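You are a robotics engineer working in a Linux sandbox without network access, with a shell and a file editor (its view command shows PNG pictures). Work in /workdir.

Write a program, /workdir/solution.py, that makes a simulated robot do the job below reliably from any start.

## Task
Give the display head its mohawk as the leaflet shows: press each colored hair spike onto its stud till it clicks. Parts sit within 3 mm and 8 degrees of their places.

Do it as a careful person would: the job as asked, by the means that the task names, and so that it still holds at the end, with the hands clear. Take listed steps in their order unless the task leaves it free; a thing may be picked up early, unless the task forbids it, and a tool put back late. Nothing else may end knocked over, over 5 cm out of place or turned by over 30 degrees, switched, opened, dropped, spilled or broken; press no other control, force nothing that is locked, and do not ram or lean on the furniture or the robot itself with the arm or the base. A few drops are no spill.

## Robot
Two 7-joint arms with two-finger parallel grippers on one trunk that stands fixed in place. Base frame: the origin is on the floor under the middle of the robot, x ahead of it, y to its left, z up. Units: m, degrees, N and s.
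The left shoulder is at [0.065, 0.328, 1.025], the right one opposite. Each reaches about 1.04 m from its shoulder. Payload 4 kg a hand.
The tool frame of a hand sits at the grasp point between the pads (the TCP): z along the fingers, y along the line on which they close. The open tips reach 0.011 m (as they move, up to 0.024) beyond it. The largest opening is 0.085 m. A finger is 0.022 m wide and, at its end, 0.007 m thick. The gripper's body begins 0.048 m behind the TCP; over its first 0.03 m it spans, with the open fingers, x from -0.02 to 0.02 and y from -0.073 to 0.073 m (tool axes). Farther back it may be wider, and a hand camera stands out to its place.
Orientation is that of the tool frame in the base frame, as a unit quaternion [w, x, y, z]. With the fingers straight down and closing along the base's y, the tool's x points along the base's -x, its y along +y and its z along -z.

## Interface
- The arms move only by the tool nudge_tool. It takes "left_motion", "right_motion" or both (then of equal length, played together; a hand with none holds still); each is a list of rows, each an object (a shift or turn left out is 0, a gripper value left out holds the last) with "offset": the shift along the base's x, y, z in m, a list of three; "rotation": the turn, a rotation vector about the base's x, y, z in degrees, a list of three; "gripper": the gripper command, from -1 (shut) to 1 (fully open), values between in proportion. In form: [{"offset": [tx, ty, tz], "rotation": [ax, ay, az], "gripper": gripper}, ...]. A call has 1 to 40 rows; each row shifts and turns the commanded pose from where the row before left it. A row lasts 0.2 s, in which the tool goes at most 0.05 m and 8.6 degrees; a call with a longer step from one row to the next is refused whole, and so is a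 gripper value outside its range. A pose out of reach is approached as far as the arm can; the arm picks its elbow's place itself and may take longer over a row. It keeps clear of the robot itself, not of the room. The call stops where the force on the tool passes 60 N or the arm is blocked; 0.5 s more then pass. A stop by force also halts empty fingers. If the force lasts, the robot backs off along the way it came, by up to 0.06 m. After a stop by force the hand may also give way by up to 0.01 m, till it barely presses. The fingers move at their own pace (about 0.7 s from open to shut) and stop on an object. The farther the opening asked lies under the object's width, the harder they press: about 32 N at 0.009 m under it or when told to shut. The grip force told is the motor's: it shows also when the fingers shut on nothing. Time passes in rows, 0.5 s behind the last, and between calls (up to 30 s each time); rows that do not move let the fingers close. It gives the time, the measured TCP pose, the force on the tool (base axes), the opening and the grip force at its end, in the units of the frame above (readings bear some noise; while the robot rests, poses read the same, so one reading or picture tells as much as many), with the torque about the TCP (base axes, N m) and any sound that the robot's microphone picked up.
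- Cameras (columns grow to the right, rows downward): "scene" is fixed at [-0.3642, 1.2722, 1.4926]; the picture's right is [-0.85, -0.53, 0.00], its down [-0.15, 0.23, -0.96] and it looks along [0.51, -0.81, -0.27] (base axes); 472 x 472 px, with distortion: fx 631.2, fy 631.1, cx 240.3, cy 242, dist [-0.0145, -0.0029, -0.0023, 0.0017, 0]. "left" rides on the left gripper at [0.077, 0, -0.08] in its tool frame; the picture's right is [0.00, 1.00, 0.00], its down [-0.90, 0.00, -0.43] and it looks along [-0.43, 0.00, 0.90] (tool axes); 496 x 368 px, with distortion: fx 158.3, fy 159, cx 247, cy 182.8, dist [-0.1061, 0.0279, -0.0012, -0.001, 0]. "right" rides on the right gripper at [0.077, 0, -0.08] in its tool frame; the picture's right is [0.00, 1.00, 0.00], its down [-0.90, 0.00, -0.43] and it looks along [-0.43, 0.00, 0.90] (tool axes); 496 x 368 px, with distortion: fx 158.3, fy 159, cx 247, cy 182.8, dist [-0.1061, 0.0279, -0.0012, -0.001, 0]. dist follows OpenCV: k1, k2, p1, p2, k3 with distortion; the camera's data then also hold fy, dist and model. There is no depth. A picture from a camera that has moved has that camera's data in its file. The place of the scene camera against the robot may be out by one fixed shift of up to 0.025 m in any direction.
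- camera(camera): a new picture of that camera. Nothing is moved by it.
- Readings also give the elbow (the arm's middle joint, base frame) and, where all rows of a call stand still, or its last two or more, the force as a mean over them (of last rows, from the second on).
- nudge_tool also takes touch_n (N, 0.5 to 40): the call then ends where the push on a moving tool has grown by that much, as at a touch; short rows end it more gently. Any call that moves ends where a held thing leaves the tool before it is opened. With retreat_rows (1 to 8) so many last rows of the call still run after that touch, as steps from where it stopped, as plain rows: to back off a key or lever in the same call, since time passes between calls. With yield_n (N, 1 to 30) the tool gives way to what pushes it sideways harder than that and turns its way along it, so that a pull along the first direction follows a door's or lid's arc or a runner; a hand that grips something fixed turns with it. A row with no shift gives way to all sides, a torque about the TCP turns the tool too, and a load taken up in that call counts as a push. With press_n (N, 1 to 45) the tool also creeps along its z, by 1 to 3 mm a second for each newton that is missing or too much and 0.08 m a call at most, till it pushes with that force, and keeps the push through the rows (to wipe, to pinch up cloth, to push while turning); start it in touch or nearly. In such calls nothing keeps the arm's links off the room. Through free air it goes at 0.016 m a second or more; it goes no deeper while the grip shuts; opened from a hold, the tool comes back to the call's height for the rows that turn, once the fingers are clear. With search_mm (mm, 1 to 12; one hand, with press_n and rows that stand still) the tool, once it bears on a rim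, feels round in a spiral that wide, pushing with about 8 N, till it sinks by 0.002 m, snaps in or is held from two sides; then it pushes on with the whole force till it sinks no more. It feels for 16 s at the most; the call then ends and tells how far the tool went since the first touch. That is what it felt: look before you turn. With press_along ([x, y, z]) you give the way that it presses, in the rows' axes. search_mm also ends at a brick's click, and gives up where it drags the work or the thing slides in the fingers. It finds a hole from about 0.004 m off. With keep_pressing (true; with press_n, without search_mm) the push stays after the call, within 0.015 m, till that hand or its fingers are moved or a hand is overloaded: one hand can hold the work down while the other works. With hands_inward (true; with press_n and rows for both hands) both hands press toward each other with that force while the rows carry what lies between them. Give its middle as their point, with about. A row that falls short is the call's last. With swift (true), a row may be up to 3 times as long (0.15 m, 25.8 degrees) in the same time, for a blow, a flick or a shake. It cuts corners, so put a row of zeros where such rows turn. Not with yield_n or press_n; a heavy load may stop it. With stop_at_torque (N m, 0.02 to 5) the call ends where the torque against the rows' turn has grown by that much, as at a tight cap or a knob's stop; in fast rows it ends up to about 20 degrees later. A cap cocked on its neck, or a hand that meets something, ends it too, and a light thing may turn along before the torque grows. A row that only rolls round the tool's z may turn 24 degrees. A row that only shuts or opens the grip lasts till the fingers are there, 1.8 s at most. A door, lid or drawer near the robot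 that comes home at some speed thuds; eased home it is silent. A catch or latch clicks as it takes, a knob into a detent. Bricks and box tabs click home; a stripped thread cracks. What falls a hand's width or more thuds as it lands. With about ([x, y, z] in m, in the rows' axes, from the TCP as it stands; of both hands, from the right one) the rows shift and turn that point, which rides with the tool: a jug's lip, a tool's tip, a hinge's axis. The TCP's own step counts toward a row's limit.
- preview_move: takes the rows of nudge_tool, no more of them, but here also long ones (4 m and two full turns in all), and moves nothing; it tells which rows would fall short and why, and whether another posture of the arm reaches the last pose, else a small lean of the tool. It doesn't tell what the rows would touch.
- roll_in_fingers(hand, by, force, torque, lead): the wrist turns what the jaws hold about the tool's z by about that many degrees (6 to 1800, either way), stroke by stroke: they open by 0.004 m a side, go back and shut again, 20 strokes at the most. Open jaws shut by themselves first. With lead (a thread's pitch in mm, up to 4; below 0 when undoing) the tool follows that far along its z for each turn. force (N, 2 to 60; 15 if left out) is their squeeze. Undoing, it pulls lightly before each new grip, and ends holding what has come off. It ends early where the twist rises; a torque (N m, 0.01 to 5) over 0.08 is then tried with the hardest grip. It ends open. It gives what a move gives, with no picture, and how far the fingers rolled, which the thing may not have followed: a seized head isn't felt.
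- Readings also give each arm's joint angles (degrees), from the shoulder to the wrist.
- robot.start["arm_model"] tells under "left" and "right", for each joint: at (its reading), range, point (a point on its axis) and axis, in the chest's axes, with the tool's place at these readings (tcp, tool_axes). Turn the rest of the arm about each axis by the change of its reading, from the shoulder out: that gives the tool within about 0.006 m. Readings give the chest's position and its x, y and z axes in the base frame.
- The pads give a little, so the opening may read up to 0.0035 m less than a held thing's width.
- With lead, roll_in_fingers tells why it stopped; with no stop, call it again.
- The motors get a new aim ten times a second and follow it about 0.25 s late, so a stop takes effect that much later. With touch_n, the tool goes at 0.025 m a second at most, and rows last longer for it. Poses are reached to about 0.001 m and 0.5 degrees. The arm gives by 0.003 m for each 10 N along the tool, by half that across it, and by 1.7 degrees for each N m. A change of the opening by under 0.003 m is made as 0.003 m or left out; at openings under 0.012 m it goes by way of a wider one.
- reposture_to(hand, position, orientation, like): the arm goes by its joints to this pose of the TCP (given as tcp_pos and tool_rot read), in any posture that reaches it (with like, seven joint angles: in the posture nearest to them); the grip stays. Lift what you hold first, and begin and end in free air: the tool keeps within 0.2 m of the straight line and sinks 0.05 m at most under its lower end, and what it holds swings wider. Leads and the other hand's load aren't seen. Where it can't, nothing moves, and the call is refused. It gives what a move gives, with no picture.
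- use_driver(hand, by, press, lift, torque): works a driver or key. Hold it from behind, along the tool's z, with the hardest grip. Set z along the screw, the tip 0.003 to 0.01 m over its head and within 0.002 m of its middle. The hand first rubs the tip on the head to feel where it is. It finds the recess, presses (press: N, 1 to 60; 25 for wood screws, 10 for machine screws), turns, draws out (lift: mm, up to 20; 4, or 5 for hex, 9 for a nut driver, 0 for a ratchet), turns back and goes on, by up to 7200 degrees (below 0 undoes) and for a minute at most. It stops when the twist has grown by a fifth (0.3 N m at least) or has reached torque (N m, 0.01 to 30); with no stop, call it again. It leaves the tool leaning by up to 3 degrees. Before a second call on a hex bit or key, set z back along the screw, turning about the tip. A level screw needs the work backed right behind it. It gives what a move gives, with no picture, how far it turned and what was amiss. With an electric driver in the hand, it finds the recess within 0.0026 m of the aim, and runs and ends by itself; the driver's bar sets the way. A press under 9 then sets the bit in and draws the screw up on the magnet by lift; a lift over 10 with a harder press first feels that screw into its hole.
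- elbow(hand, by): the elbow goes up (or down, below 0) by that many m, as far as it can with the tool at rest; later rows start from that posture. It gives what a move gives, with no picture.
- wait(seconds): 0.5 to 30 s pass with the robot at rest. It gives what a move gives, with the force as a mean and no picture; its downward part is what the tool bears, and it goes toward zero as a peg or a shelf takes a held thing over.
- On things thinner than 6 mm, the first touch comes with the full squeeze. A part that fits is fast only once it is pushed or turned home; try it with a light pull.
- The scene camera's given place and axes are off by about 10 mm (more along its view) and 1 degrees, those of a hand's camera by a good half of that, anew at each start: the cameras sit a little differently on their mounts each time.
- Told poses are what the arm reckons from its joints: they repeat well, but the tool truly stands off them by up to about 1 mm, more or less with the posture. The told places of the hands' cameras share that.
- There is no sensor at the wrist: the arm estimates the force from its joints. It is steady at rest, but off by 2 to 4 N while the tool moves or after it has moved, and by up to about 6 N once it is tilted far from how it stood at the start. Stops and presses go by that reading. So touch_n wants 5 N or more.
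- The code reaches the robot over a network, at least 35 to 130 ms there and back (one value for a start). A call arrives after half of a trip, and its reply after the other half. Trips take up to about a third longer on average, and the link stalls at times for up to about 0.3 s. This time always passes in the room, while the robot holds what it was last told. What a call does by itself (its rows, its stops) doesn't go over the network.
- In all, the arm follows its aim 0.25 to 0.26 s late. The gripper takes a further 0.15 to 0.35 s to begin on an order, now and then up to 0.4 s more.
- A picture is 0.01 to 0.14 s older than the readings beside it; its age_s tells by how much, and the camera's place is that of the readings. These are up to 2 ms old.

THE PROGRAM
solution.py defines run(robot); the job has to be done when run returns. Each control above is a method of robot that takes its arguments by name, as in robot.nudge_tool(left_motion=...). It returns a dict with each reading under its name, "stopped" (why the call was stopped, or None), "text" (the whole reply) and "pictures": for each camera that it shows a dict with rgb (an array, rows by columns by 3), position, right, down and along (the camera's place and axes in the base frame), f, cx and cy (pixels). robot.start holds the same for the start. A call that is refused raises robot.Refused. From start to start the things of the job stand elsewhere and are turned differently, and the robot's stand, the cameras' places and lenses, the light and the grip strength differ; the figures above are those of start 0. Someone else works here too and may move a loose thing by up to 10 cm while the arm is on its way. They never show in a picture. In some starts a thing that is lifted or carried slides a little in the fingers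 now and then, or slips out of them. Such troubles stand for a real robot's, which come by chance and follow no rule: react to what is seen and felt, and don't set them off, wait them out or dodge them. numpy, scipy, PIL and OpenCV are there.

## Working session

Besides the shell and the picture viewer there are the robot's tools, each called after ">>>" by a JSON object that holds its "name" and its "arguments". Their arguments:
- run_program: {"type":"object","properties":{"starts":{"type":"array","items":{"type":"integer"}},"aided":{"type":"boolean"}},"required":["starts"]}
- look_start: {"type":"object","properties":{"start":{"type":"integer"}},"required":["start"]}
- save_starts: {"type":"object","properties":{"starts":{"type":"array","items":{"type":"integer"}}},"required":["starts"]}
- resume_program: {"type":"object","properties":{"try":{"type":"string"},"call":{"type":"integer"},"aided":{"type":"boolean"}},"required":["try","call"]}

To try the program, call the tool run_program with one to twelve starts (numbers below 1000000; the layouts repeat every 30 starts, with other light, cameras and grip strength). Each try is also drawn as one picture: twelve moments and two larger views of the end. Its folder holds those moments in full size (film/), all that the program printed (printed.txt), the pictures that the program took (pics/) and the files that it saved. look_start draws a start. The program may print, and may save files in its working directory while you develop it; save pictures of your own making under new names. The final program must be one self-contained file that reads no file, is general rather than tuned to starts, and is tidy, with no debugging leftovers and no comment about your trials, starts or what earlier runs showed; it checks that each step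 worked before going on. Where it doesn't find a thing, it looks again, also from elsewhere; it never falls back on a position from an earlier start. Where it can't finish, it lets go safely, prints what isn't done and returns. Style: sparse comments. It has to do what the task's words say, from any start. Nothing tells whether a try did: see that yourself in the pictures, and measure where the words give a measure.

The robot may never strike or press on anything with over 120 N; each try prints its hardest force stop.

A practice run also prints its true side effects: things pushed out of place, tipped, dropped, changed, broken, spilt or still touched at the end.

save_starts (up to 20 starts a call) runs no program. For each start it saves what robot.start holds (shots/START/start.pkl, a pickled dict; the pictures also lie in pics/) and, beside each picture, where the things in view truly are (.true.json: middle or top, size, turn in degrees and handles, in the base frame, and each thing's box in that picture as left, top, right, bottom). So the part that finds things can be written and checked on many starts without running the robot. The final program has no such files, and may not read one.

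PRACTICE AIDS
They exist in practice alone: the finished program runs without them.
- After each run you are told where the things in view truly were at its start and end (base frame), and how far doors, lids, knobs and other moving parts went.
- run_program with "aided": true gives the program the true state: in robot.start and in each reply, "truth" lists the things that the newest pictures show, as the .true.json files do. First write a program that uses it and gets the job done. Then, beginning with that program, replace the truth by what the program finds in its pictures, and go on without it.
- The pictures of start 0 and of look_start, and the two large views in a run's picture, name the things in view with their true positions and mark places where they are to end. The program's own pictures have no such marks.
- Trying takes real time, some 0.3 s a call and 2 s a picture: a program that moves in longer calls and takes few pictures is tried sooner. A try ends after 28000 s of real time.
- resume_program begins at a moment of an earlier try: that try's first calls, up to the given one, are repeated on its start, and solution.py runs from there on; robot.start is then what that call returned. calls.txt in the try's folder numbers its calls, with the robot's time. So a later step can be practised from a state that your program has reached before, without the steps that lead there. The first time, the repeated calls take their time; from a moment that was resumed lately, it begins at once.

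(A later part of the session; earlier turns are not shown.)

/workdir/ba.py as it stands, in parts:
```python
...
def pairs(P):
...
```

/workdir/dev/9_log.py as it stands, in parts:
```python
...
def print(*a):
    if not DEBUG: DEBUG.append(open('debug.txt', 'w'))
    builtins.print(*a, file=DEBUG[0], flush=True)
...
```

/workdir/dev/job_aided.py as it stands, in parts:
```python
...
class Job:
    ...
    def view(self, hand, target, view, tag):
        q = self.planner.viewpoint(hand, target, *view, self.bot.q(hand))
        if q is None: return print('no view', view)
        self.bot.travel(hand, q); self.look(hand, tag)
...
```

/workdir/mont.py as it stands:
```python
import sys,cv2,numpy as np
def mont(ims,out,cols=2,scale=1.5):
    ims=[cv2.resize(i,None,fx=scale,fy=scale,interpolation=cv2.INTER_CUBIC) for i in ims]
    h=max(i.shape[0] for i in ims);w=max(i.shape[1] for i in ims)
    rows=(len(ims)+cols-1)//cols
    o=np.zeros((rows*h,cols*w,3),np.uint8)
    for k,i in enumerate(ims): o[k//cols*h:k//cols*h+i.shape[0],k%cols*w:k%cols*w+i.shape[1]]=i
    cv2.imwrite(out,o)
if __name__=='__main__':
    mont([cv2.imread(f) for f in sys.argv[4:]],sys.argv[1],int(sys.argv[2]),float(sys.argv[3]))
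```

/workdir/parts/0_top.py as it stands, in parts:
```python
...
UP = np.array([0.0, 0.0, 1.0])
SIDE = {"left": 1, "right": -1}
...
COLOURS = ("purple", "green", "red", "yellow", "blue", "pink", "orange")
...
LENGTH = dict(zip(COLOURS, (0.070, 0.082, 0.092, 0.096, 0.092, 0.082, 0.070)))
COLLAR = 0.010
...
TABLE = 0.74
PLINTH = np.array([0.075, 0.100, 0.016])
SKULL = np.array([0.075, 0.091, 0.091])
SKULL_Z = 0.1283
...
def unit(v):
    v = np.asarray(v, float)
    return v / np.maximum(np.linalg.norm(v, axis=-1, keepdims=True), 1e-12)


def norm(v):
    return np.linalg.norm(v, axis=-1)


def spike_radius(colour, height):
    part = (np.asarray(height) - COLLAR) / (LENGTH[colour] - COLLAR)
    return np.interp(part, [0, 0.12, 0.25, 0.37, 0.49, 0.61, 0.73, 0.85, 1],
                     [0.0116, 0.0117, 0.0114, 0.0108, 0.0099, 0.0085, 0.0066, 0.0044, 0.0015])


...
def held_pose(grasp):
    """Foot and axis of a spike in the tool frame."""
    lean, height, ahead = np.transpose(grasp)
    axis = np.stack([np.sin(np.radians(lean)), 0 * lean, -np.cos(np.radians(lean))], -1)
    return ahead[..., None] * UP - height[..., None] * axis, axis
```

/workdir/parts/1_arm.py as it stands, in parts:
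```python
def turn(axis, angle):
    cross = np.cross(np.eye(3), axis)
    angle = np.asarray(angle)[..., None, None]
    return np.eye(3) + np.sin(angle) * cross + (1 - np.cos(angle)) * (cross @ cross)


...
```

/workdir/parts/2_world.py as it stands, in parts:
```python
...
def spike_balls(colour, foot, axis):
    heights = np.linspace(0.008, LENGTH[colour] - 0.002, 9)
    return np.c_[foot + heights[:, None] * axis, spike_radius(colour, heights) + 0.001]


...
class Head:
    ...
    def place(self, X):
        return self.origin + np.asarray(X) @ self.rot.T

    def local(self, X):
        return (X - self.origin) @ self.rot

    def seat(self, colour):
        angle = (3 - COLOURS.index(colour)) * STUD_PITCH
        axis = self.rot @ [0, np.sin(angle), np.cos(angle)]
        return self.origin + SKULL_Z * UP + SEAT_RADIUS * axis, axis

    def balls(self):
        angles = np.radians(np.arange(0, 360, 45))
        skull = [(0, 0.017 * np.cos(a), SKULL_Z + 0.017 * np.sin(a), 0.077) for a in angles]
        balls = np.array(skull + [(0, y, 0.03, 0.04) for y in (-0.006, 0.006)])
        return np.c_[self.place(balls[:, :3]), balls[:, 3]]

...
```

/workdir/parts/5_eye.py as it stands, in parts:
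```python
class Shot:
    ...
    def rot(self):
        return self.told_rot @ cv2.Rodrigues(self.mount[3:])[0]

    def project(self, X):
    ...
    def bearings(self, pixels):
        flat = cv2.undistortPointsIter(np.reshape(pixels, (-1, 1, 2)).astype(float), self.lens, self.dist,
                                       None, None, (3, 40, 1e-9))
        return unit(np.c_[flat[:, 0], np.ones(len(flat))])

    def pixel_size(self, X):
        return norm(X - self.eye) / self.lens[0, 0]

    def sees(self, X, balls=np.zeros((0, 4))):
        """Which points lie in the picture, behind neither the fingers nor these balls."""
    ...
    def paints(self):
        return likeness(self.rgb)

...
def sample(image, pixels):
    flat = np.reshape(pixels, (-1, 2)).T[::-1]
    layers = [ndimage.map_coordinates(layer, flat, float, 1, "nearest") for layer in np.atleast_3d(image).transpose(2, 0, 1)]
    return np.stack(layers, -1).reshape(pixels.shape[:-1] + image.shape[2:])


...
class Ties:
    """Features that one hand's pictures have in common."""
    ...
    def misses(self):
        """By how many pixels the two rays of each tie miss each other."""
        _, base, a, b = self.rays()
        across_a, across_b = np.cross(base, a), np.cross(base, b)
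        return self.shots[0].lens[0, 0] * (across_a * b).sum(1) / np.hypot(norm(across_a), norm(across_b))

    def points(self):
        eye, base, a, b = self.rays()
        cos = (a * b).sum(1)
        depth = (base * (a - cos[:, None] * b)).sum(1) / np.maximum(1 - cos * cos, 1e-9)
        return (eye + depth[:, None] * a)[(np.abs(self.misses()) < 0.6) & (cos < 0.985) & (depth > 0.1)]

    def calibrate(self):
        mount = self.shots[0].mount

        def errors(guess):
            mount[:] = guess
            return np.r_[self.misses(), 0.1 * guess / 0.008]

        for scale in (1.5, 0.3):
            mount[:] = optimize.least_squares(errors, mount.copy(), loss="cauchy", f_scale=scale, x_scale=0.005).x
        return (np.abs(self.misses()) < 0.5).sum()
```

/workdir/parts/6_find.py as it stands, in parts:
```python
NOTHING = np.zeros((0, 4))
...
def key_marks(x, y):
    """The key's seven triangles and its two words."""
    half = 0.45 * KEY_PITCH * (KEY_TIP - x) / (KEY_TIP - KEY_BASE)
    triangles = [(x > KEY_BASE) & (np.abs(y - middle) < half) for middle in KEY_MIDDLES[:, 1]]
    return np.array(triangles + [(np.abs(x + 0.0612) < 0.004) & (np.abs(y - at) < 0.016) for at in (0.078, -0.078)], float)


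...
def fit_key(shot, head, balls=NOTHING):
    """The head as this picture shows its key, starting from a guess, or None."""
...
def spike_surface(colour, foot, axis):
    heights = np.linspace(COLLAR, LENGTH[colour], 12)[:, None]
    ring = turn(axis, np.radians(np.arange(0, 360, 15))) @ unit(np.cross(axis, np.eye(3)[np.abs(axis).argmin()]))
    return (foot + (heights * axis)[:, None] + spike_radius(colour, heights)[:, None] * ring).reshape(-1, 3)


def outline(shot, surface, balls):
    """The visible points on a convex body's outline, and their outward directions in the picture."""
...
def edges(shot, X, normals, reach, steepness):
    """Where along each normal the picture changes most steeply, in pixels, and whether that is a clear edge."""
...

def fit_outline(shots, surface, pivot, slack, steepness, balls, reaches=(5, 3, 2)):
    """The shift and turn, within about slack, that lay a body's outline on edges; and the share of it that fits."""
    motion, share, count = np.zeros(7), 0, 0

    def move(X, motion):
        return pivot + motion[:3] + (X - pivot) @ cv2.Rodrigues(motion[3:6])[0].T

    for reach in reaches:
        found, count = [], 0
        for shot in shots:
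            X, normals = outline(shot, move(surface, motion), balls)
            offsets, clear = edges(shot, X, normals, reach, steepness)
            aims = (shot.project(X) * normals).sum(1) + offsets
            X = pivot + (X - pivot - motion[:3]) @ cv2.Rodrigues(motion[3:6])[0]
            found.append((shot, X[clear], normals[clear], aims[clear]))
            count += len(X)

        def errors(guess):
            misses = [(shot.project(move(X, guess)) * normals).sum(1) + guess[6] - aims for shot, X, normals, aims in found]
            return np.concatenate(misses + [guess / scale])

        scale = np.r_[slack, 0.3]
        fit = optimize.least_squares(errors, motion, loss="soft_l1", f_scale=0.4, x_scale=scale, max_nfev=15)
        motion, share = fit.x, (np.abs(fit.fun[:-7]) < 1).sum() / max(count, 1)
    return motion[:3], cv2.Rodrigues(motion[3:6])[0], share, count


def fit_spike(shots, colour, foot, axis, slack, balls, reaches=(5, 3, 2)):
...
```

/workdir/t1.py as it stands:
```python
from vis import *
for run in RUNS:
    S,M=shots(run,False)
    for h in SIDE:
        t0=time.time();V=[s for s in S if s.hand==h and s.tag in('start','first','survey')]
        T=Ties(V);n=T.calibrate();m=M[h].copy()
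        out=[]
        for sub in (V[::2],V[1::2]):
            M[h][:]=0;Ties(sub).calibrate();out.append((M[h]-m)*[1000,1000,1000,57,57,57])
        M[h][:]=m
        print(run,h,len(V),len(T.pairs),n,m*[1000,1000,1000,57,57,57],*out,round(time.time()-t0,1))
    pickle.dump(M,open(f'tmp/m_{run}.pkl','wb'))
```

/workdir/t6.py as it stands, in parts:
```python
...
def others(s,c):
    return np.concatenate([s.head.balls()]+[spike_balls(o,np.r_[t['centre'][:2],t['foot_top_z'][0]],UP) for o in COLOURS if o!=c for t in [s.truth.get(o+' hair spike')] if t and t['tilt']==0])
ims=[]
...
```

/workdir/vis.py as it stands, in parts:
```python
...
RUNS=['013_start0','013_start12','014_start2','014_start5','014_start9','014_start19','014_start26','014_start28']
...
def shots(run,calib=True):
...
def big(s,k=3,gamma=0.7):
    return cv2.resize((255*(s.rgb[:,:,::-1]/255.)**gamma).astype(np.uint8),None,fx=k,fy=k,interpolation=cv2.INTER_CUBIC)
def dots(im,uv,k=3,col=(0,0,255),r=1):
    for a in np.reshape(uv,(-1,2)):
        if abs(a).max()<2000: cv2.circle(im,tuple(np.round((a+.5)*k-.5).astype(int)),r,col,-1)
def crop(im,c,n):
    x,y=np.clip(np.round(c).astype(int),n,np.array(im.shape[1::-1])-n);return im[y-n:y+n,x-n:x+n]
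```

```bash
cd /workdir && ls runs/014_start28 && grep -v "^\.\.\." runs/014_start28/printed.txt | cut -c1-150 | head -70
```

```text
calls.txt
film
film.png
log.pkl
pics
printed.txt
solution.py
no view (-35, 50, 0.33, -60)
TRUTH mohawk leaflet [254.8  26.7 133. ] [0.42, 0.193, 0.265] 4.0
   order ('green', 'red', 'purple') [4.29, 1.41, 5.31]
139.3 green left [25. 46. 12.] [-0.9  0.5  0. ] [-1.  0. -0.] [ 23.4  27.9  -0.   88.  -40.6  35.3   4.6]
   shut 21.3 32.0 [-0.2 -0.5  0.2] [ 2.1 -0.2 -0.2]
   in hand [ 1.8  0.3 -0.8] tilt 0 0.2 0.0213
   in hand [ 0.5 -0.3  0.1] tilt 34 34.1 0.0213
      above pos [ 0.  -0.1 14.8] F [0.9 0.1 2. ] rot [ 0. -0. -0.] 21.3
      down pos [-0.4  0.1  0.3] F [-1.3 -0.8  7.9] rot [ 0.  -0.2 -0.1] 21.3
      press pos [ 0.3 -0.1  0.3] F [-2.2 -0.7 11.6] rot [ 0.  -0.3  0. ] 21.3
      press pos [1.3 0.2 0.1] F [-3.9 -0.2 16.3] rot [ 0.  -0.5 -0. ] 21.3
      press pos [1.3 0.2 0.1] F [-6.4  0.6 20.8] rot [ 0.1 -0.8  0. ] 21.3
      press pos [1.2 0.2 0.1] F [-9.4  0.9 26.2] rot [ 0.  -0.9 -0. ] 21.3
      press pos [1.4 0.1 0.1] F [-12.    1.6  30.2] rot [ 0.2 -1.1 -0.1] 21.3
      press pos [2.3 0.3 0.3] F [-13.7   1.2  34.7] rot [ 0.1 -1.5 -0.1] 21.3
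      press pos [3.4 0.  0.2] F [-13.6   1.1  39. ] rot [ 0.1 -1.8 -0.2] 21.3
      press pos [4.7 0.1 0.5] F [-14.7   1.6  43.9] rot [ 0.1 -2.2 -0.2] 21.3
   RESULT green False 44
      unloaded pos [3.6 0.7 0.9] F [-0.6 -0.6  2.7] rot [ 0.   0.1 -0.1] 21.3
      open pos [ 4.4 -0.   0.4] F [ 0.3 -0.5  1.6] rot [ 0.   0.1 -0.1] 27.7
   HEAD MOVED [1. 0. 0. 0.] out green
   seated [-0.1  3.7  1.7] 40
   order ('red', 'purple') [1.42, 5.35]
198.5 red right [45. 30. 12.] [-0.3 -0.9  0. ] [-0.2 -0.9  0.3] [ 10.9  27.4   0.   79.3 -27.2  59.6  73.3]
   shut 22.4 31.9 [-0.1  0.2 -0.4] [ 0.5 -1.1 -2.5]
   in hand [-1.1  0.1  0.8] tilt 1 0.4 0.0221
   in hand [-1.2 -0.2  1.1] tilt 17 17.1 0.0221
      above pos [ 0.1  0.6 15.2] F [ 1.9  0.6 -1.4] rot [ 0.2  0.1 -0. ] 22.1
      down pos [-0.3  0.1  2.2] F [1.8 1.4 6. ] rot [ 0.3 -0.5 -0.1] 22.1
      press pos [-0.3 -0.1  2.2] F [ 0.7 -0.1 11.7] rot [ 0.5 -0.7  0.1] 22.1
      press pos [-0.3 -0.1  2. ] F [-0.9 -1.4 16.2] rot [ 0.6 -0.8  0.1] 22.1
      press pos [-0.3 -0.3  1.9] F [-0.9 -1.4 18. ] rot [ 0.9 -1.   0.1] 22.1
      press pos [-0.1 -0.4  2. ] F [-2.2 -2.4 22.6] rot [ 1.  -1.1  0.1] 22.1
       250.7 nudge_tool ['heard: snap']
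      press pos [-0.3 -0.3  0.8] F [-1.7 -3.  27.9] rot [ 1.3 -1.3  0.1] 22.1
   RESULT red True 28
      unloaded pos [0.  0.  0.9] F [3.4 3.5 0.2] rot [ 0.4 -0.6  0. ] 22.1
      open pos [-0.4 -1.1  0.7] F [ 2.1  1.7 -0.9] rot [ 0.2 -0.2  0.2] 28.0
   seated [ 0.2  0.5 -0.5] 17
   order ('purple',) [5.35]
256.0 purple right [35. 46. 12.] [-0.8 -0.6  0. ] [-1.  0. -0.] [  61.4   64.9   27.2   37.9 -147.3  -94.4  141.5]
   POSTURE OFF [ 1.  0.  2. -0.  7.  1. -7.] [  25.   17.   15.  130. -104.    3.   92.]
   shut 21.3 31.9 [0.5 0.1 0.3] [ 0.8  0.9 -2.6]
   in hand [-0.1 -0.7 -0.4] tilt 1 0.3 0.0213
   REFUSED it found no way there; nothing moved [ 16.  36.  38. 104. -75.  46. 101.] [  39.   16.   31.  116. -101.   -2.  125.]
   in hand [-2.  -1.4 -1.6] tilt 51 50.7 0.0213
      above pos [ 0.3  0.3 15.2] F [-4.9  2.9 -0.4] rot [ 0.2  0.1 -0. ] 21.3
      down pos [ 0.1 -1.   2.4] F [-2.9  1.8  7.5] rot [ 0.3 -0.5 -0. ] 20.4
      press pos [-0.3 -1.2  2.3] F [-2.2  2.4 11. ] rot [ 0.7 -0.9  0. ] 20.4
      press pos [-0.6 -1.5  1.7] F [-1.3  0.  16.7] rot [ 0.8 -1.2 -0.1] 20.4
      press pos [-1.1 -1.6  1.5] F [-1.5  1.  19.4] rot [ 0.9 -1.7  0. ] 20.4
       303.5 nudge_tool ['heard: snap']
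      press pos [ 0.  -1.7  0.9] F [ 0.9  0.3 25.2] rot [ 1.1 -1.7  0. ] 20.4
   RESULT purple True 25
      unloaded pos [ 0.7 -1.5  1.1] F [-2.4  2.4  1.2] rot [ 0.7 -0.2  0.1] 20.4
      open pos [ 0.2 -2.2  0.1] F [-3.3  2.1  0.4] rot [ 0.   0.4 -0.1] 28.0
   HEAD MOVED [-1.  0.  0.  0.] out purple
   seated [-0.1  0.1  0.4] 51
   order ('yellow', 'blue', 'orange', 'pink') [1.38, 1.51, 1.36, 1.85]
308.5 yellow right [45. 30. 12.] [-1.  0.  0.] [-0.2 -1.   0. ] [ -3.6  26.4   0.   90.3 -51.2  61.6 100.6]
   shut 22.700000000000003 31.8 [ 0.2  0.7 -0.2] [-1.8  0.1 -2. ]
   in hand [-0.5 -1.9 -0.2] tilt 0 0.1 0.0227
   REFUSED it found no way there; nothing moved [  46.   34.   -2.  100. -102.  -32.   67.] [ 30.  24.  -0. 111. -69.  -4.  77.]
   REFUSED it found no way there; nothing moved [  33.   22.   -5.  107. -100.  -14.   82.] [  7.  19.  -5. 109. -73.  26.  97.]
   in hand [ 2.  -0.6  1.1] tilt 0 0.3 0.0227
      above pos [-0.1  0.2 15.3] F [ 2.4 -1.1 -1.6] rot [-0.4 -0.1 -0. ] 22.7
      down pos [ 0.3 -1.   0.5] F [ 2.  -2.2  5.2] rot [-0.  -0.3 -0.1] 22.7
      press pos [ 0.3 -1.1  0.4] F [ 0.6 -3.  10.6] rot [ 0.  -0.3 -0.1] 22.7
      press pos [ 0.2 -1.1  0.3] F [-0.5 -4.7 16. ] rot [ 0.1 -0.5  0. ] 22.7
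      press pos [ 0.3 -1.2  0.1] F [-2.  -5.2 21.6] rot [ 0.3 -0.8 -0. ] 22.7
```

```bash
cd /workdir && sed -i 's/^SKULL = .*/SKULL = np.array([0.074, 0.090, 0.090])/; s/^KEY_BASE, KEY_TIP, KEY_PITCH = .*/KEY_BASE, KEY_TIP, KEY_PITCH = -0.0712, -0.0482, 0.016/; s/^PLINTH = .*/PLINTH = np.array([0.075, 0.100, 0.0163])/' parts/0_top.py && sed -i 's/x + 0.0612/x + 0.061/' parts/6_find.py && python - <<'EOF'
s=open('/workdir/parts/6_find.py').read()
s=s.replace('''def fit_outline(shots, surface, pivot, slack, steepness, balls, reaches=(5, 3, 2)):''','''def fit_outline(shots, surface, pivot, slack, steepness, balls, reaches):''')
s+='''

def fit_cap(shot, head, balls):
    """The head, shifted so that its dark cap fits the picture, and how many points of its outline agree."""
    def steepness(shot, pixels):
        grey = sample(shot.rgb, pixels).mean(-1)
        return ndimage.gaussian_filter1d(grey, 1, order=1, mode="nearest") / 2.5

    angles = np.radians(np.arange(0, 360, 3))
    band = [(0, 0.08 * np.sin(a), SKULL_Z + 0.08 * np.cos(a), 0.02) for a in np.radians(np.arange(-60, 61, 5))]
    around, up = np.meshgrid(angles, np.radians(np.arange(-87, 88, 3)))
    surface = SKULL * np.stack([np.cos(up) * np.cos(around), np.cos(up) * np.sin(around), np.sin(up)], -1).reshape(-1, 3)

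    def on_cap(X):
        x, y, z = (head.local(X) - SKULL_Z * UP).T
        return (z > 0.3 * y - 0.008) & ((np.abs(x) > 0.03) | (z < 0.022))

    middle = head.place(SKULL_Z * UP)
    shift, _, share, count = fit_outline([shot], head.place(surface + SKULL_Z * UP), middle, SLACK, steepness, balls, (6, 3, 2), on_cap)
    return Head(head.pose + [*shift, 0]), share, count
'''
s=s.replace("    band = [(0, 0.08 * np.sin(a), SKULL_Z + 0.08 * np.cos(a), 0.02) for a in np.radians(np.arange(-60, 61, 5))]\n","")
s=s.replace("steepness, balls, reaches):","steepness, balls, reaches, usable=None):")
s=s.replace('''            offsets, clear = edges(''','''            if usable:
                X, normals = X[usable(X)], normals[usable(X)]
            offsets, clear = edges(''')
open('/workdir/parts/6_find.py','w').write(s)
EOF
cat > t9.py <<'EOF'
from vis import *
import vis,re
vis.SLACK=[.003,.003,.0003,1e-4,1e-4,1e-4]
rows=[];ims=[]
for run in RUNS[2:]:
  S,M=shots(run);last={};txt=open(f'runs/{run}/printed.txt').read()
  for i,s in enumerate(S):
    if s.tag in('survey','inspect','final'):
        h=fit_key(s,s.head)
        if h: last[s.hand]=h.pose-s.head.pose
    if not s.tag.startswith('standoff'): continue
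    c=s.tag.split()[1]
    m=re.search(r'\n[\d.]+ %s \w+ \[(.*?)\].*?down pos \[(.*?)\].*?RESULT \w+ (\w+).*?unloaded pos \[(.*?)\] F \[(.*?)\].*?open pos \[(.*?)\]'%c,txt,re.S)
    if not m: continue
    g,down,unl,F,op=[np.array(m[k].split(),float) for k in(1,2,4,5,6)];g=g*[1,.001,.001]
    H=Head(s.head.pose+last[s.hand]);p,R=s.tool;f0,a0=held_pose(g)
    B=np.concatenate([spike_balls(c,p+R@f0,R@a0)]+[spike_balls(o,*H.seat(o)) for o in COLOURS if o!=c and o+' hair spike' in s.truth and s.truth[o+' hair spike']['centre'][2]>0.9])
    H2,sh,n=fit_cap(s,H,B)
    ft,ax,sh2,n2=fit_spike([s],c,p+R@f0,R@a0,[.003,.003,.003,.02,.02,.02],NOTHING)
    foot,axis=s.head.seat(c);Bm=np.array([s.head.rot[:,0],np.cross(axis,s.head.rot[:,0]),axis])*1000
    key=Bm@(H.seat(c)[0]-foot);cap=Bm@(H2.seat(c)[0]-foot);ih=Bm@(ft-p-R@f0)
    print(run[4:],s.hand[0],'%6s'%c,'key',key[:2],'cap',cap[:2],'%.2f %3d'%(sh,n),'inhand',ih,np.degrees(Bm@ax/1000)[:2].round(1),'%.2f %d'%(sh2,n2),'|',unl,m[3])
    if m[3]=='True': rows.append([*key[:2],*cap[:2],*ih[:2],*unl[:2],*op[:2]])
    im=big(s,3,.6);X,nn=outline(s,spike_surface(c,ft,ax),NOTHING);dots(im,s.project(X),3,(255,255,255));ims.append(crop(im,s.project(p)*3,150))
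A=np.array(rows);key,cap,ih,unl,op=A.reshape(len(A),5,2).transpose(1,0,2)
for gt in (unl,op): print([np.sqrt(((gt-x)**2).mean()).round(2) for x in(0*key,key,cap,key-ih,cap-ih,(key+cap)/2-ih)])
mont(ims[:24],'tmp/a.png',6,1)
EOF
python t9.py
```

```text
start2 r    red key [0.24 0.25] cap [-0.48  0.72] 0.63  86 inhand [ 1.15 -0.04 -3.31] [-0.3  0.2] 1.00 77 | [-0.1  0.5  2. ] True
start5 r    red key [-0.44 -0.07] cap [-0.81  0.19] 0.71  77 inhand [-0.47 -0.99 -0.53] [0.3 0.1] 0.99 83 | [-0.3  0.5  0.5] True
start5 r purple key [0.12 0.16] cap [-0.5   0.27] 0.59  59 inhand [ 0.72 -0.97  1.02] [-0.5  0.4] 0.91 58 | [-1.   0.4 -0. ] True
start5 l  green key [ 0.43 -0.27] cap [-0.12  0.06] 0.76  80 inhand [-0.29 -0.51 -1.52] [-0.4 -0.5] 0.98 58 | [2.  1.6 0.7] True
start5 r yellow key [-0.26 -0.29] cap [ 0.33 -1.  ] 0.81  81 inhand [ 0.5   0.02 -1.36] [ 0.3 -0.3] 0.89 103 | [-0.  -0.3  0.3] True
start5 r orange key [-0.65  0.04] cap [-0.62 -0.17] 0.78  91 inhand [-0.63  0.91  0.13] [-0.3 -0.5] 0.92 63 | [-0.2 -0.7  0.4] True
start5 r   pink key [-0.08 -0.31] cap [-0.31 -0.14] 0.55 114 inhand [-0.34  0.3  -1.11] [ 0.1 -0.5] 0.88 57 | [-0.4 -0.  -0.1] True
start5 r   blue key [ 0.06 -0.27] cap [ 0.08 -0.16] 0.92  85 inhand [ 0.39 -1.43 -3.3 ] [-0.2 -0.8] 0.93 76 | [ 0.2 -0.   0.2] True
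start9 r    red key [-0.94  1.08] cap [-2.08  0.62] 0.84  90 inhand [-0.48 -0.99  1.25] [0.1 0.1] 0.97 70 | [-1.1  1.3 -0.3] True
start9 r purple key [-1.77  2.39] cap [-1.53  0.21] 0.62  56 inhand [-1.04 -0.65  1.23] [-0.5 -0.8] 0.81 68 | [-1.6  1.1  1.5] True
start9 l  green key [0.23 0.87] cap [0.02 0.52] 0.92  79 inhand [ 0.24  0.64 -2.05] [-1.2  0.2] 0.92 52 | [-0.1  0.6  0.8] True
start9 l   blue key [0.61 1.34] cap [-0.51  0.7 ] 0.55 128 inhand [-0.96 -0.64  0.43] [-0.1  0.5] 0.77 66 | [0.5 0.7 0.5] True
start9 l orange key [0.68 0.7 ] cap [-0.14  0.87] 0.79  72 inhand [-0.77  0.11 -0.57] [-0.1 -0.2] 0.98 59 | [-0.8  0.9  2.2] True
start9 r   pink key [-0.28  0.33] cap [-1.17  0.21] 0.87  89 inhand [-0.67 -0.81 -1.78] [0.1 0.3] 0.74 58 | [-1.4 -0.1 -0.4] True
start19 r purple key [-0.33  0.32] cap [-0.83  0.08] 0.81  63 inhand [-0.08 -0.3   0.52] [ 0.  -0.6] 0.93 61 | [-1.1  0.4  0.4] True
start19 r  green key [-0.53  1.04] cap [-0.4  -0.54] 0.90  77 inhand [0.12 0.05 1.21] [ 0.1 -0.7] 0.95 73 | [-1.   0.2  0. ] True
start19 r    red key [-0.64  1.1 ] cap [-0.08  0.03] 0.93  71 inhand [ 1.19 -0.45  0.16] [-0.7 -0.5] 0.97 63 | [-0.7  0.4 -0.3] True
start26 r purple key [0.52 0.27] cap [ 0.58 -0.1 ] 0.67  69 inhand [ 0.8  -0.66  1.35] [-1.1 -0.8] 0.88 69 | [-0.2  0.3  0.4] True
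start26 l  green key [0.87 0.15] cap [ 0.3  -0.14] 0.61  76 inhand [ 0.61 -0.14 -0.05] [-0.1 -0.2] 0.91 64 | [0.  0.4 0.3] True
start26 r    red key [0.4  0.31] cap [ 0.65 -0.68] 0.91  80 inhand [ 1.21 -0.06 -0.19] [-0.3 -0.1] 0.93 76 | [-0.4 -0.1 -0.4] True
start26 l orange key [1.49 0.08] cap [ 0.16 -0.2 ] 0.79  86 inhand [-0.12 -0.82  1.15] [-0.6 -0.1] 0.95 61 | [-0.5  0.5 -1.8] True
start26 r   blue key [ 0.35 -0.51] cap [-0.48 -0.54] 0.75 109 inhand [-1.67  1.9   0.41] [ 1.1 -1.5] 1.00 67 | [ 0.5 -0.9 -0.4] True
start26 r   pink key [ 0.26 -0.09] cap [ 0.23 -1.03] 0.93  91 inhand [ 0.32 -1.3   0.57] [0.6 0.1] 0.85 75 | [-0.3 -0.4 -0.4] True
start28 l  green key [ 0.38 -0.23] cap [-0.66 -1.23] 0.98  81 inhand [ 0.18 -0.94 -1.45] [-0.5  0.4] 0.86 66 | [3.6 0.7 0.9] False
start28 r    red key [-0.8 -3. ] cap [-0.16 -2.81] 0.95  66 inhand [-0.27 -2.04 -1.54] [-0.5 -0.1] 0.97 62 | [0.  0.  0.9] True
start28 r purple key [ 0.35 -1.88] cap [-1.33 -2.35] 0.98  49 inhand [-0.94 -0.16 -1.25] [ 0.1 -0.5] 0.14 42 | [ 0.7 -1.5  1.1] True
start28 r yellow key [-0.24 -3.12] cap [ 0.26 -3.  ] 0.95  77 inhand [ 0.13 -0.82  1.12] [-0.   0.1] 0.97 70 | [ 0.3 -1.3 -0.9] True
start28 r   blue key [-0.41 -3.04] cap [ 0.24 -2.9 ] 0.89  76 inhand [ 0.64 -0.17  0.71] [-0.6 -0.2] 0.89 65 | [ 0.1 -1.8 -0.4] True
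start28 r orange key [-0.43 -2.13] cap [-0.08  0.1 ] 0.93  75 inhand [-0.25  0.91  0.52] [-0.5  0.2] 0.94 53 | [-0.2 -0.5  0.5] True
start28 r   pink key [-1.64 -1.47] cap [ 0.85 -2.2 ] 0.91  88 inhand [ 0.45 -3.19 -0.25] [-0.2 -0.1] 0.81 63 | [0.  0.7 0.7] True
[np.float64(0.77), np.float64(0.92), np.float64(0.89), np.float64(1.02), np.float64(0.7), np.float64(0.78)]
[np.float64(1.02), np.float64(1.04), np.float64(0.91), np.float64(1.26), np.float64(0.91), np.float64(1.02)]
```

View /workdir/tmp/a.png

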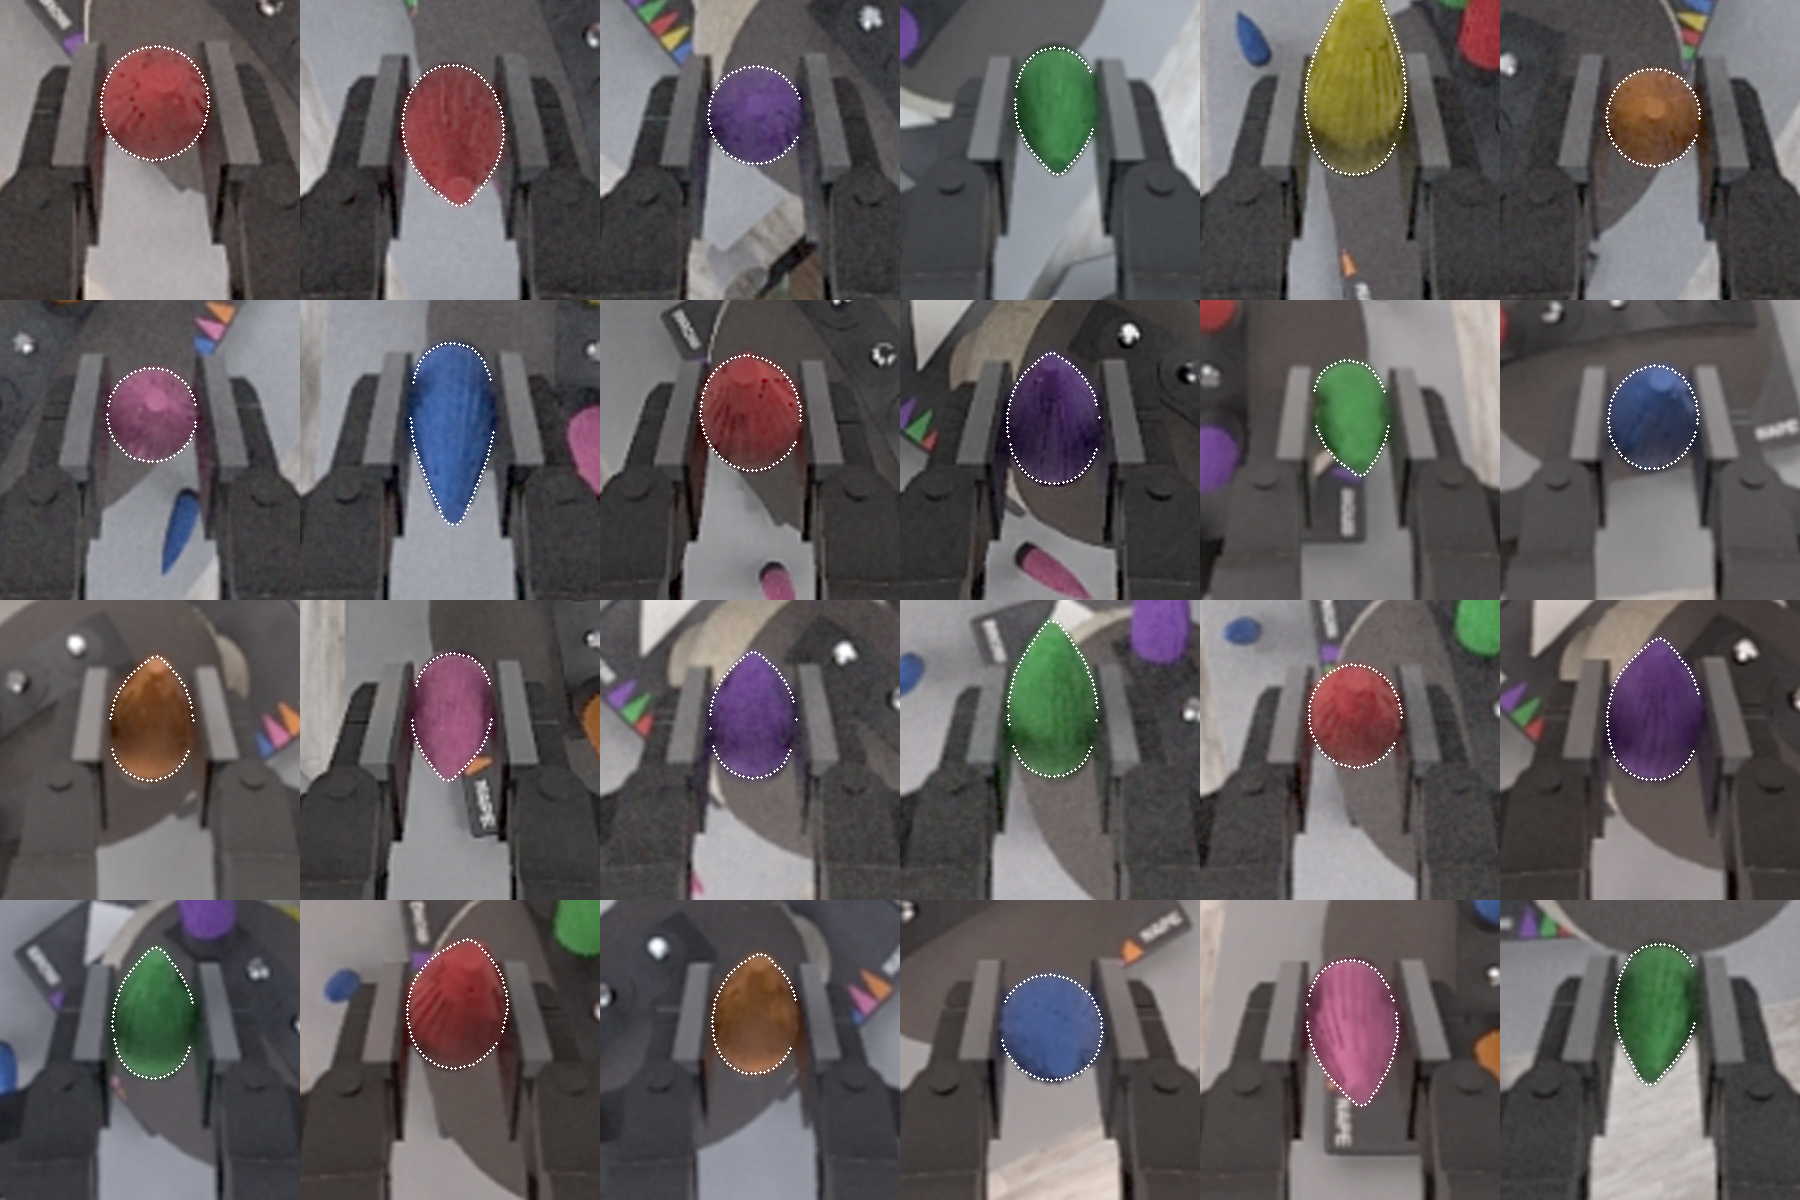

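```bash
cd /workdir && cat > t10.py <<'EOF'
from vis import *
import re
ENDS=KEY_MIDDLES[[0,6]]
def calib(V,T,keyw,freez,pairw):
    mount=V[0].mount;mount[:]=0;T.calibrate()
    if keyw is None: return 0
    K=[(s,h) for s in V if s.head for h in [fit_key(s,s.head)] if h]
    rays=np.array([unit((h.place(ENDS)-s.eye)@s.rot) for s,h in K]);P=np.array([h.place(ENDS) for s,h in K])
    same=norm(P[:,None]-P).max(-1)<0.01;A=np.eye(len(K))-same/same.sum(1)[:,None]
    good=abs(T.misses())<1.5;_,inv,cnt=np.unique(T.pairs@[100,1],return_inverse=True,return_counts=True);w=1/np.sqrt(1+cnt[inv]/pairw)
    def err(x):
        mount[:]=x[:6];z=TABLE+PLINTH[2]+x[6]
        eye=np.array([s.eye for s,h in K])[:,None];d=rays@np.array([s.rot.T for s,h in K])
        X=(eye+d*(z-eye[...,2:])/d[...,2:])[...,:2]
        m=T.misses()/0.3;m=np.sign(m)*np.sqrt(np.log1p(m*m))*w
        return np.r_[m[good],keyw*(A@X.reshape(len(K),-1)).ravel()/0.0005,keyw*(norm(X[:,0]-X[:,1])-0.096)/0.0005,x[:6]/0.008,x[6]/freez]
    x=optimize.least_squares(err,np.r_[mount,0],x_scale=0.003).x;mount[:]=x[:6];return x[6]
data=[]
for run in RUNS:
    S,M=shots(run,False);data.append((run,S,M,{h:Ties([s for s in S if s.hand==h and s.tag in('start','first','survey')]) for h in SIDE}))
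for opt in ((None,0,0),(0,1e-5,10),(1,1e-5,10),(1,1e-5,1e5),(1,0.01,10),(2,1e-5,10),(1,1e-5,3)):
  Y=[];Kk=[];Z=[];Sp=[];W=[]
  for run,S,M,T in data:
    for h in SIDE: Z.append(calib(T[h].shots,T[h],*opt)*1000)
    for s in S:
      if s.tag.startswith('shut'):
        c=s.tag.split()[1];t=s.truth[c+' hair spike'];f=np.r_[t['centre'][:2],0.74];p,R=s.tool
        ft,ax,sh,n=fit_spike([s],c,f,UP,[.01,.01,1e-4,1e-4,1e-4,1e-4],NOTHING)
        if sh>.6: Y.append((ft+0.035*UP-p)@R[:,1]*1000);Sp.append((ft-f)[:2]*1000)
      if s.tag in('inspect','final'):
        h=fit_key(s,s.head)
        if h: Kk.append((h.pose-s.head.pose)[:2]*1000)
  rms=lambda a:np.sqrt(np.mean(np.square(a))).round(2)
  print(opt,'y',rms(Y),np.mean(Y).round(2),abs(np.array(Y)).max().round(1),'spike',rms(Sp),abs(np.array(Sp)).max().round(1),'key',rms(Kk),abs(np.array(Kk)).max().round(1),'z',rms(Z),flush=True)
EOF
python t10.py
```

```text
(None, 0, 0) y 0.48 0.39 1.1 spike 0.9 3.5 key 1.09 3.4 z 0.0
(0, 1e-05, 10) y 0.48 0.38 1.1 spike 0.82 2.9 key 1.08 3.5 z 0.0
(1, 1e-05, 10) y 0.48 0.36 1.0 spike 0.81 2.8 key 1.09 3.4 z 0.0
(1, 1e-05, 100000.0) y 0.48 0.4 1.0 spike 0.86 3.2 key 1.09 3.4 z 0.0
(1, 0.01, 10) y 0.48 0.34 1.0 spike 0.84 3.2 key 1.09 3.4 z 0.52
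(2, 1e-05, 10) y 0.44 0.29 1.0 spike 0.78 2.7 key 1.09 3.3 z 0.0
(1, 1e-05, 3) y 0.43 0.33 1.0 spike 0.78 2.7 key 1.09 3.3 z 0.0
```

```bash
cd /workdir && python - <<'EOF'
s=open('/workdir/parts/5_eye.py').read()
a=s.index('    def calibrate(self):')
s=s[:a]+'''    def calibrate(self):
        """Set the mount so that the rays meet; tells for how many they do."""
        mount = self.shots[0].mount
        _, pair, counts = np.unique(self.pairs, axis=0, return_inverse=True, return_counts=True)
        weights = 1 / np.sqrt(1 + counts[pair.ravel()] / 5)

        def errors(guess, scale):
            mount[:] = guess
            misses = self.misses() / scale
            return np.r_[weights * np.sign(misses) * np.sqrt(np.log1p(misses ** 2)), guess / 0.012]

        for scale in (1.5, 0.3):
            mount[:] = optimize.least_squares(errors, mount.copy(), x_scale=0.005, args=[scale]).x
        return (np.abs(self.misses()) < 0.5).sum()
'''
open('/workdir/parts/5_eye.py','w').write(s)
s=open('/workdir/parts/6_find.py').read()
s+='''

def agreement(shot, colour, feet, axes, balls):
    """How well a picture shows the spike in each of these poses, up to 1, and what share of it is in view."""
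    heights = COLLAR + (LENGTH[colour] - COLLAR) * np.array([0.1, 0.3, 0.5, 0.7])
    X = feet[:, None] + heights[:, None] * axes[:, None]
    side = unit(np.cross(axes[:, None], X - shot.eye))
    radius = spike_radius(colour, heights)
    inner, outer = (sum(sample(shot.paints[colour], shot.project(X + sign * way[..., None] * side)) for sign in (1, -1)) / 2
                    for way in (0.45 * radius, radius + 0.003 + 1.5 * shot.pixel_size(X)))
    seen = shot.sees(X, balls)
    return ((inner - outer) * seen).sum(1) / np.maximum(seen.sum(1), 1), seen.mean(1)


def resting_poses(shot, colour, head):
    """Upright and lying poses that would explain the patches of this colour."""
    _, _, stats, middles = cv2.connectedComponentsWithStats(np.uint8(shot.paints[colour] > 0.5))
    rays = shot.bearings(middles) @ shot.rot.T
    headings = np.radians(np.arange(0, 360, 15))
    lying = unit(np.c_[np.cos(headings), np.sin(headings), np.full(len(headings), -0.07)])
    middle = COLLAR + 0.36 * (LENGTH[colour] - COLLAR)
    poses = [np.zeros((0, 2, 3))]
    for ray, area in zip(rays[1:], stats[1:, cv2.CC_STAT_AREA]):
        for axes, height, floor in ((UP[None], middle, 0), (lying, 0.0104, 0), (lying, 0.0104, PLINTH[2])):
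            X = shot.eye + ray * (shot.eye[2] - TABLE - floor - height) / max(-ray[2], 1e-3)
            on_plinth = (np.abs(head.local(X)[:2]) < PLINTH[:2]).all()
            if 2e-4 < area * shot.pixel_size(X) ** 2 < 1e-2 and norm(X - head.origin) < 0.6 and on_plinth == (floor > 0):
                poses.append(np.stack([X - middle * axes, axes], 1))
    return np.concatenate(poses)


def resting_slack(axis):
    return [0.005, 0.005, 1e-4, 1e-4, 1e-4, 1e-4] if axis[2] > 0.9 else [0.005, 0.005, 0.0007, 0.03, 0.03, 0.15]


def find_spike(shots, colour, head, balls):
    """Foot and axis of a loose spike as several of the latest pictures agree on it, or None."""
    poses = np.concatenate([resting_poses(shot, colour, head) for shot in shots])
    for tries in range(2):
        belief, evidence = np.zeros(len(poses)), []
        for shot in shots:
            score, seen = agreement(shot, colour, poses[:, 0], poses[:, 1], balls)
            belief += 0.4 * seen * (score - belief)
            evidence.append(score * seen)
        best = belief.argsort()[::-1][:6]
        if tries or not len(best):
            break
        fitted = []
        for i in best:
            showing = [shot for shot, scores in zip(shots, evidence) if scores[i] > 0.25][-5:]
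            foot, axis, share, _ = fit_spike(showing, colour, *poses[i], resting_slack(poses[i, 1]), balls)
            fitted += [(foot, axis)] * bool(share > 0.5)
        poses = np.reshape(fitted, (-1, 2, 3))
    global INFO; INFO = len(poses), belief[best]  # DEV
    return tuple(poses[best[0]]) if len(best) and belief[best[0]] > 0.5 else None
'''
open('/workdir/parts/6_find.py','w').write(s)
EOF
python t1.py >/dev/null
cat > t11.py <<'EOF'
from vis import *
import vis
for run in sys.argv[1:] or RUNS:
  S,M=shots(run);V=[s for s in S if s.tag in('start','first','survey')];T=V[-1].truth;H=V[-1].head
  for n in (len(V),6):
   t0=time.time();out=[];VV=V[:n];H=VV[-1].head
   for c in COLOURS:
    r=find_spike(VV,c,H,H.balls());t=T[c+' hair spike']
    out.append('%s %.2f'%('None' if r is None else '%.1f/%.2f'%(norm(r[0]-np.r_[t['centre'][:2],.74])*1000,r[1][2]),vis.INFO[1][0] if len(vis.INFO[1]) else -1))
   print(run,n,' | '.join(out),round(time.time()-t0,1),flush=True)
EOF
python t11.py
```

```text
013_start0 17 1.1/1.00 1.00 | 1.3/1.00 0.91 | 0.8/1.00 1.00 | 1.7/1.00 0.99 | 0.7/1.00 1.00 | 0.9/1.00 1.00 | 2.3/1.00 0.99 2.4
013_start0 6 2.3/1.00 0.90 | 1.5/1.00 0.94 | 1.7/1.00 0.94 | 1.9/1.00 0.95 | 1.4/1.00 0.95 | 2.0/1.00 0.87 | 3.1/1.00 0.94 1.8
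013_start12 18 1.2/1.00 1.00 | 1.4/1.00 0.97 | 1.3/1.00 1.00 | 1.2/1.00 1.00 | 0.4/1.00 1.00 | 0.4/1.00 1.00 | 1.3/1.00 0.92 2.6
013_start12 6 2.0/1.00 0.83 | 1.6/1.00 0.84 | 2.3/1.00 0.94 | 1.1/1.00 0.95 | 0.1/1.00 0.95 | 1.0/1.00 0.95 | 1.6/1.00 0.95 1.8
014_start2 17 1.5/1.00 1.00 | 1.1/1.00 0.99 | 1.3/1.00 1.00 | 1.9/1.00 1.00 | 1.3/1.00 0.93 | 0.8/1.00 1.00 | 2.5/1.00 0.99 2.4
014_start2 6 2.6/1.00 0.85 | 0.2/1.00 0.92 | 2.5/1.00 0.90 | 0.9/1.00 0.92 | 0.6/1.00 0.92 | 1.5/1.00 0.92 | 1.4/1.00 0.88 1.8
014_start5 17 0.2/1.00 0.99 | 2.4/1.00 1.00 | 0.3/1.00 0.99 | 1.3/1.00 1.00 | 0.7/1.00 1.00 | 0.4/1.00 1.00 | 2.6/1.00 0.98 2.3
014_start5 6 2.4/1.00 0.92 | 1.7/1.00 0.91 | 1.8/1.00 0.77 | 2.1/1.00 0.93 | 0.7/1.00 0.95 | 1.9/1.00 0.93 | 2.3/1.00 0.91 1.7
014_start9 18 0.7/1.00 0.99 | 1.8/1.00 0.97 | 0.6/1.00 1.00 | 3.0/1.00 1.00 | 3.2/1.00 1.00 | 0.8/1.00 1.00 | 2.9/1.00 0.97 2.3
014_start9 6 1.9/1.00 0.78 | 1.4/1.00 0.91 | 0.5/1.00 0.90 | 1.4/1.00 0.95 | 1.3/1.00 0.95 | 0.5/1.00 0.95 | 1.8/1.00 0.91 1.7
014_start19 17 0.4/1.00 1.00 | 3.3/1.00 0.96 | 2.3/1.00 0.87 | 1.0/1.00 1.00 | 1.4/1.00 1.00 | 0.4/1.00 1.00 | 1.7/1.00 0.96 2.3
014_start19 6 0.9/1.00 0.94 | 1.9/1.00 0.95 | None 0.40 | 1.6/1.00 0.95 | 0.9/1.00 0.95 | 0.8/1.00 0.95 | 3.1/1.00 0.87 1.6
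014_start26 17 1.4/1.00 1.00 | 2.0/1.00 0.99 | 1.1/1.00 1.00 | None 0.05 | 1.2/1.00 1.00 | 1.2/1.00 0.98 | 1.6/1.00 1.00 2.4
014_start26 6 2.1/1.00 0.65 | 1.4/1.00 0.90 | 0.5/1.00 0.95 | 2.5/1.00 0.65 | 0.4/1.00 0.95 | 0.8/1.00 0.94 | 2.6/1.00 0.91 1.4
014_start28 17 2.4/1.00 1.00 | 2.1/1.00 1.00 | 3.0/1.00 1.00 | 0.7/1.00 0.99 | 0.8/1.00 1.00 | 3.0/1.00 1.00 | 1.3/1.00 0.86 2.2
014_start28 6 2.5/1.00 0.84 | 1.5/1.00 0.91 | 4.3/1.00 0.90 | 0.6/1.00 0.95 | 1.7/1.00 0.95 | 3.5/1.00 0.92 | 1.9/1.00 0.83 1.8
```

```bash
cd /workdir && cat > t12.py <<'EOF'
from vis import *
ims=[]
for run in RUNS:
  S,M=shots(run);V=[s for s in S if s.tag in('start','first','survey')];T=V[-1].truth;H=V[-1].head
  P=np.concatenate([Ties([s for s in V if s.hand==h]).points() for h in SIDE]);L=H.local(P)
  im=np.full((480,900,3),255,np.uint8);px=lambda X:np.round(np.stack([600-X[...,1]*750,300-X[...,0]*750],-1)).astype(int)
  for n,t in T.items():
    B=np.array([[a,b,0] for a,b in((1,1),(1,-1),(-1,-1),(-1,1))])*t['size']/2@turn(UP,np.radians(t['yaw'])).T+t['centre']
    cv2.polylines(im,[px(H.local(B))],True,(0,0,0))
    if 'spike' not in n: cv2.putText(im,'%s %d'%(n[:9],1000*t['foot_top_z'][1]-740),tuple(px(H.local(np.array(t['centre'])))),0,.4,(0,0,0))
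  for l in L[np.argsort(L[:,2])]:
    if 0.012<l[2]<0.45: cv2.circle(im,tuple(px(l)),2,cv2.applyColorMap(np.uint8([[min(255,l[2]*850)]]),cv2.COLORMAP_JET)[0,0].tolist(),-1)
  cv2.putText(im,run,(5,470),0,.6,(0,0,0));ims.append(im)
mont(ims,'tmp/a.png',2,1)
EOF
python t12.py
```

```text
(no output)
```

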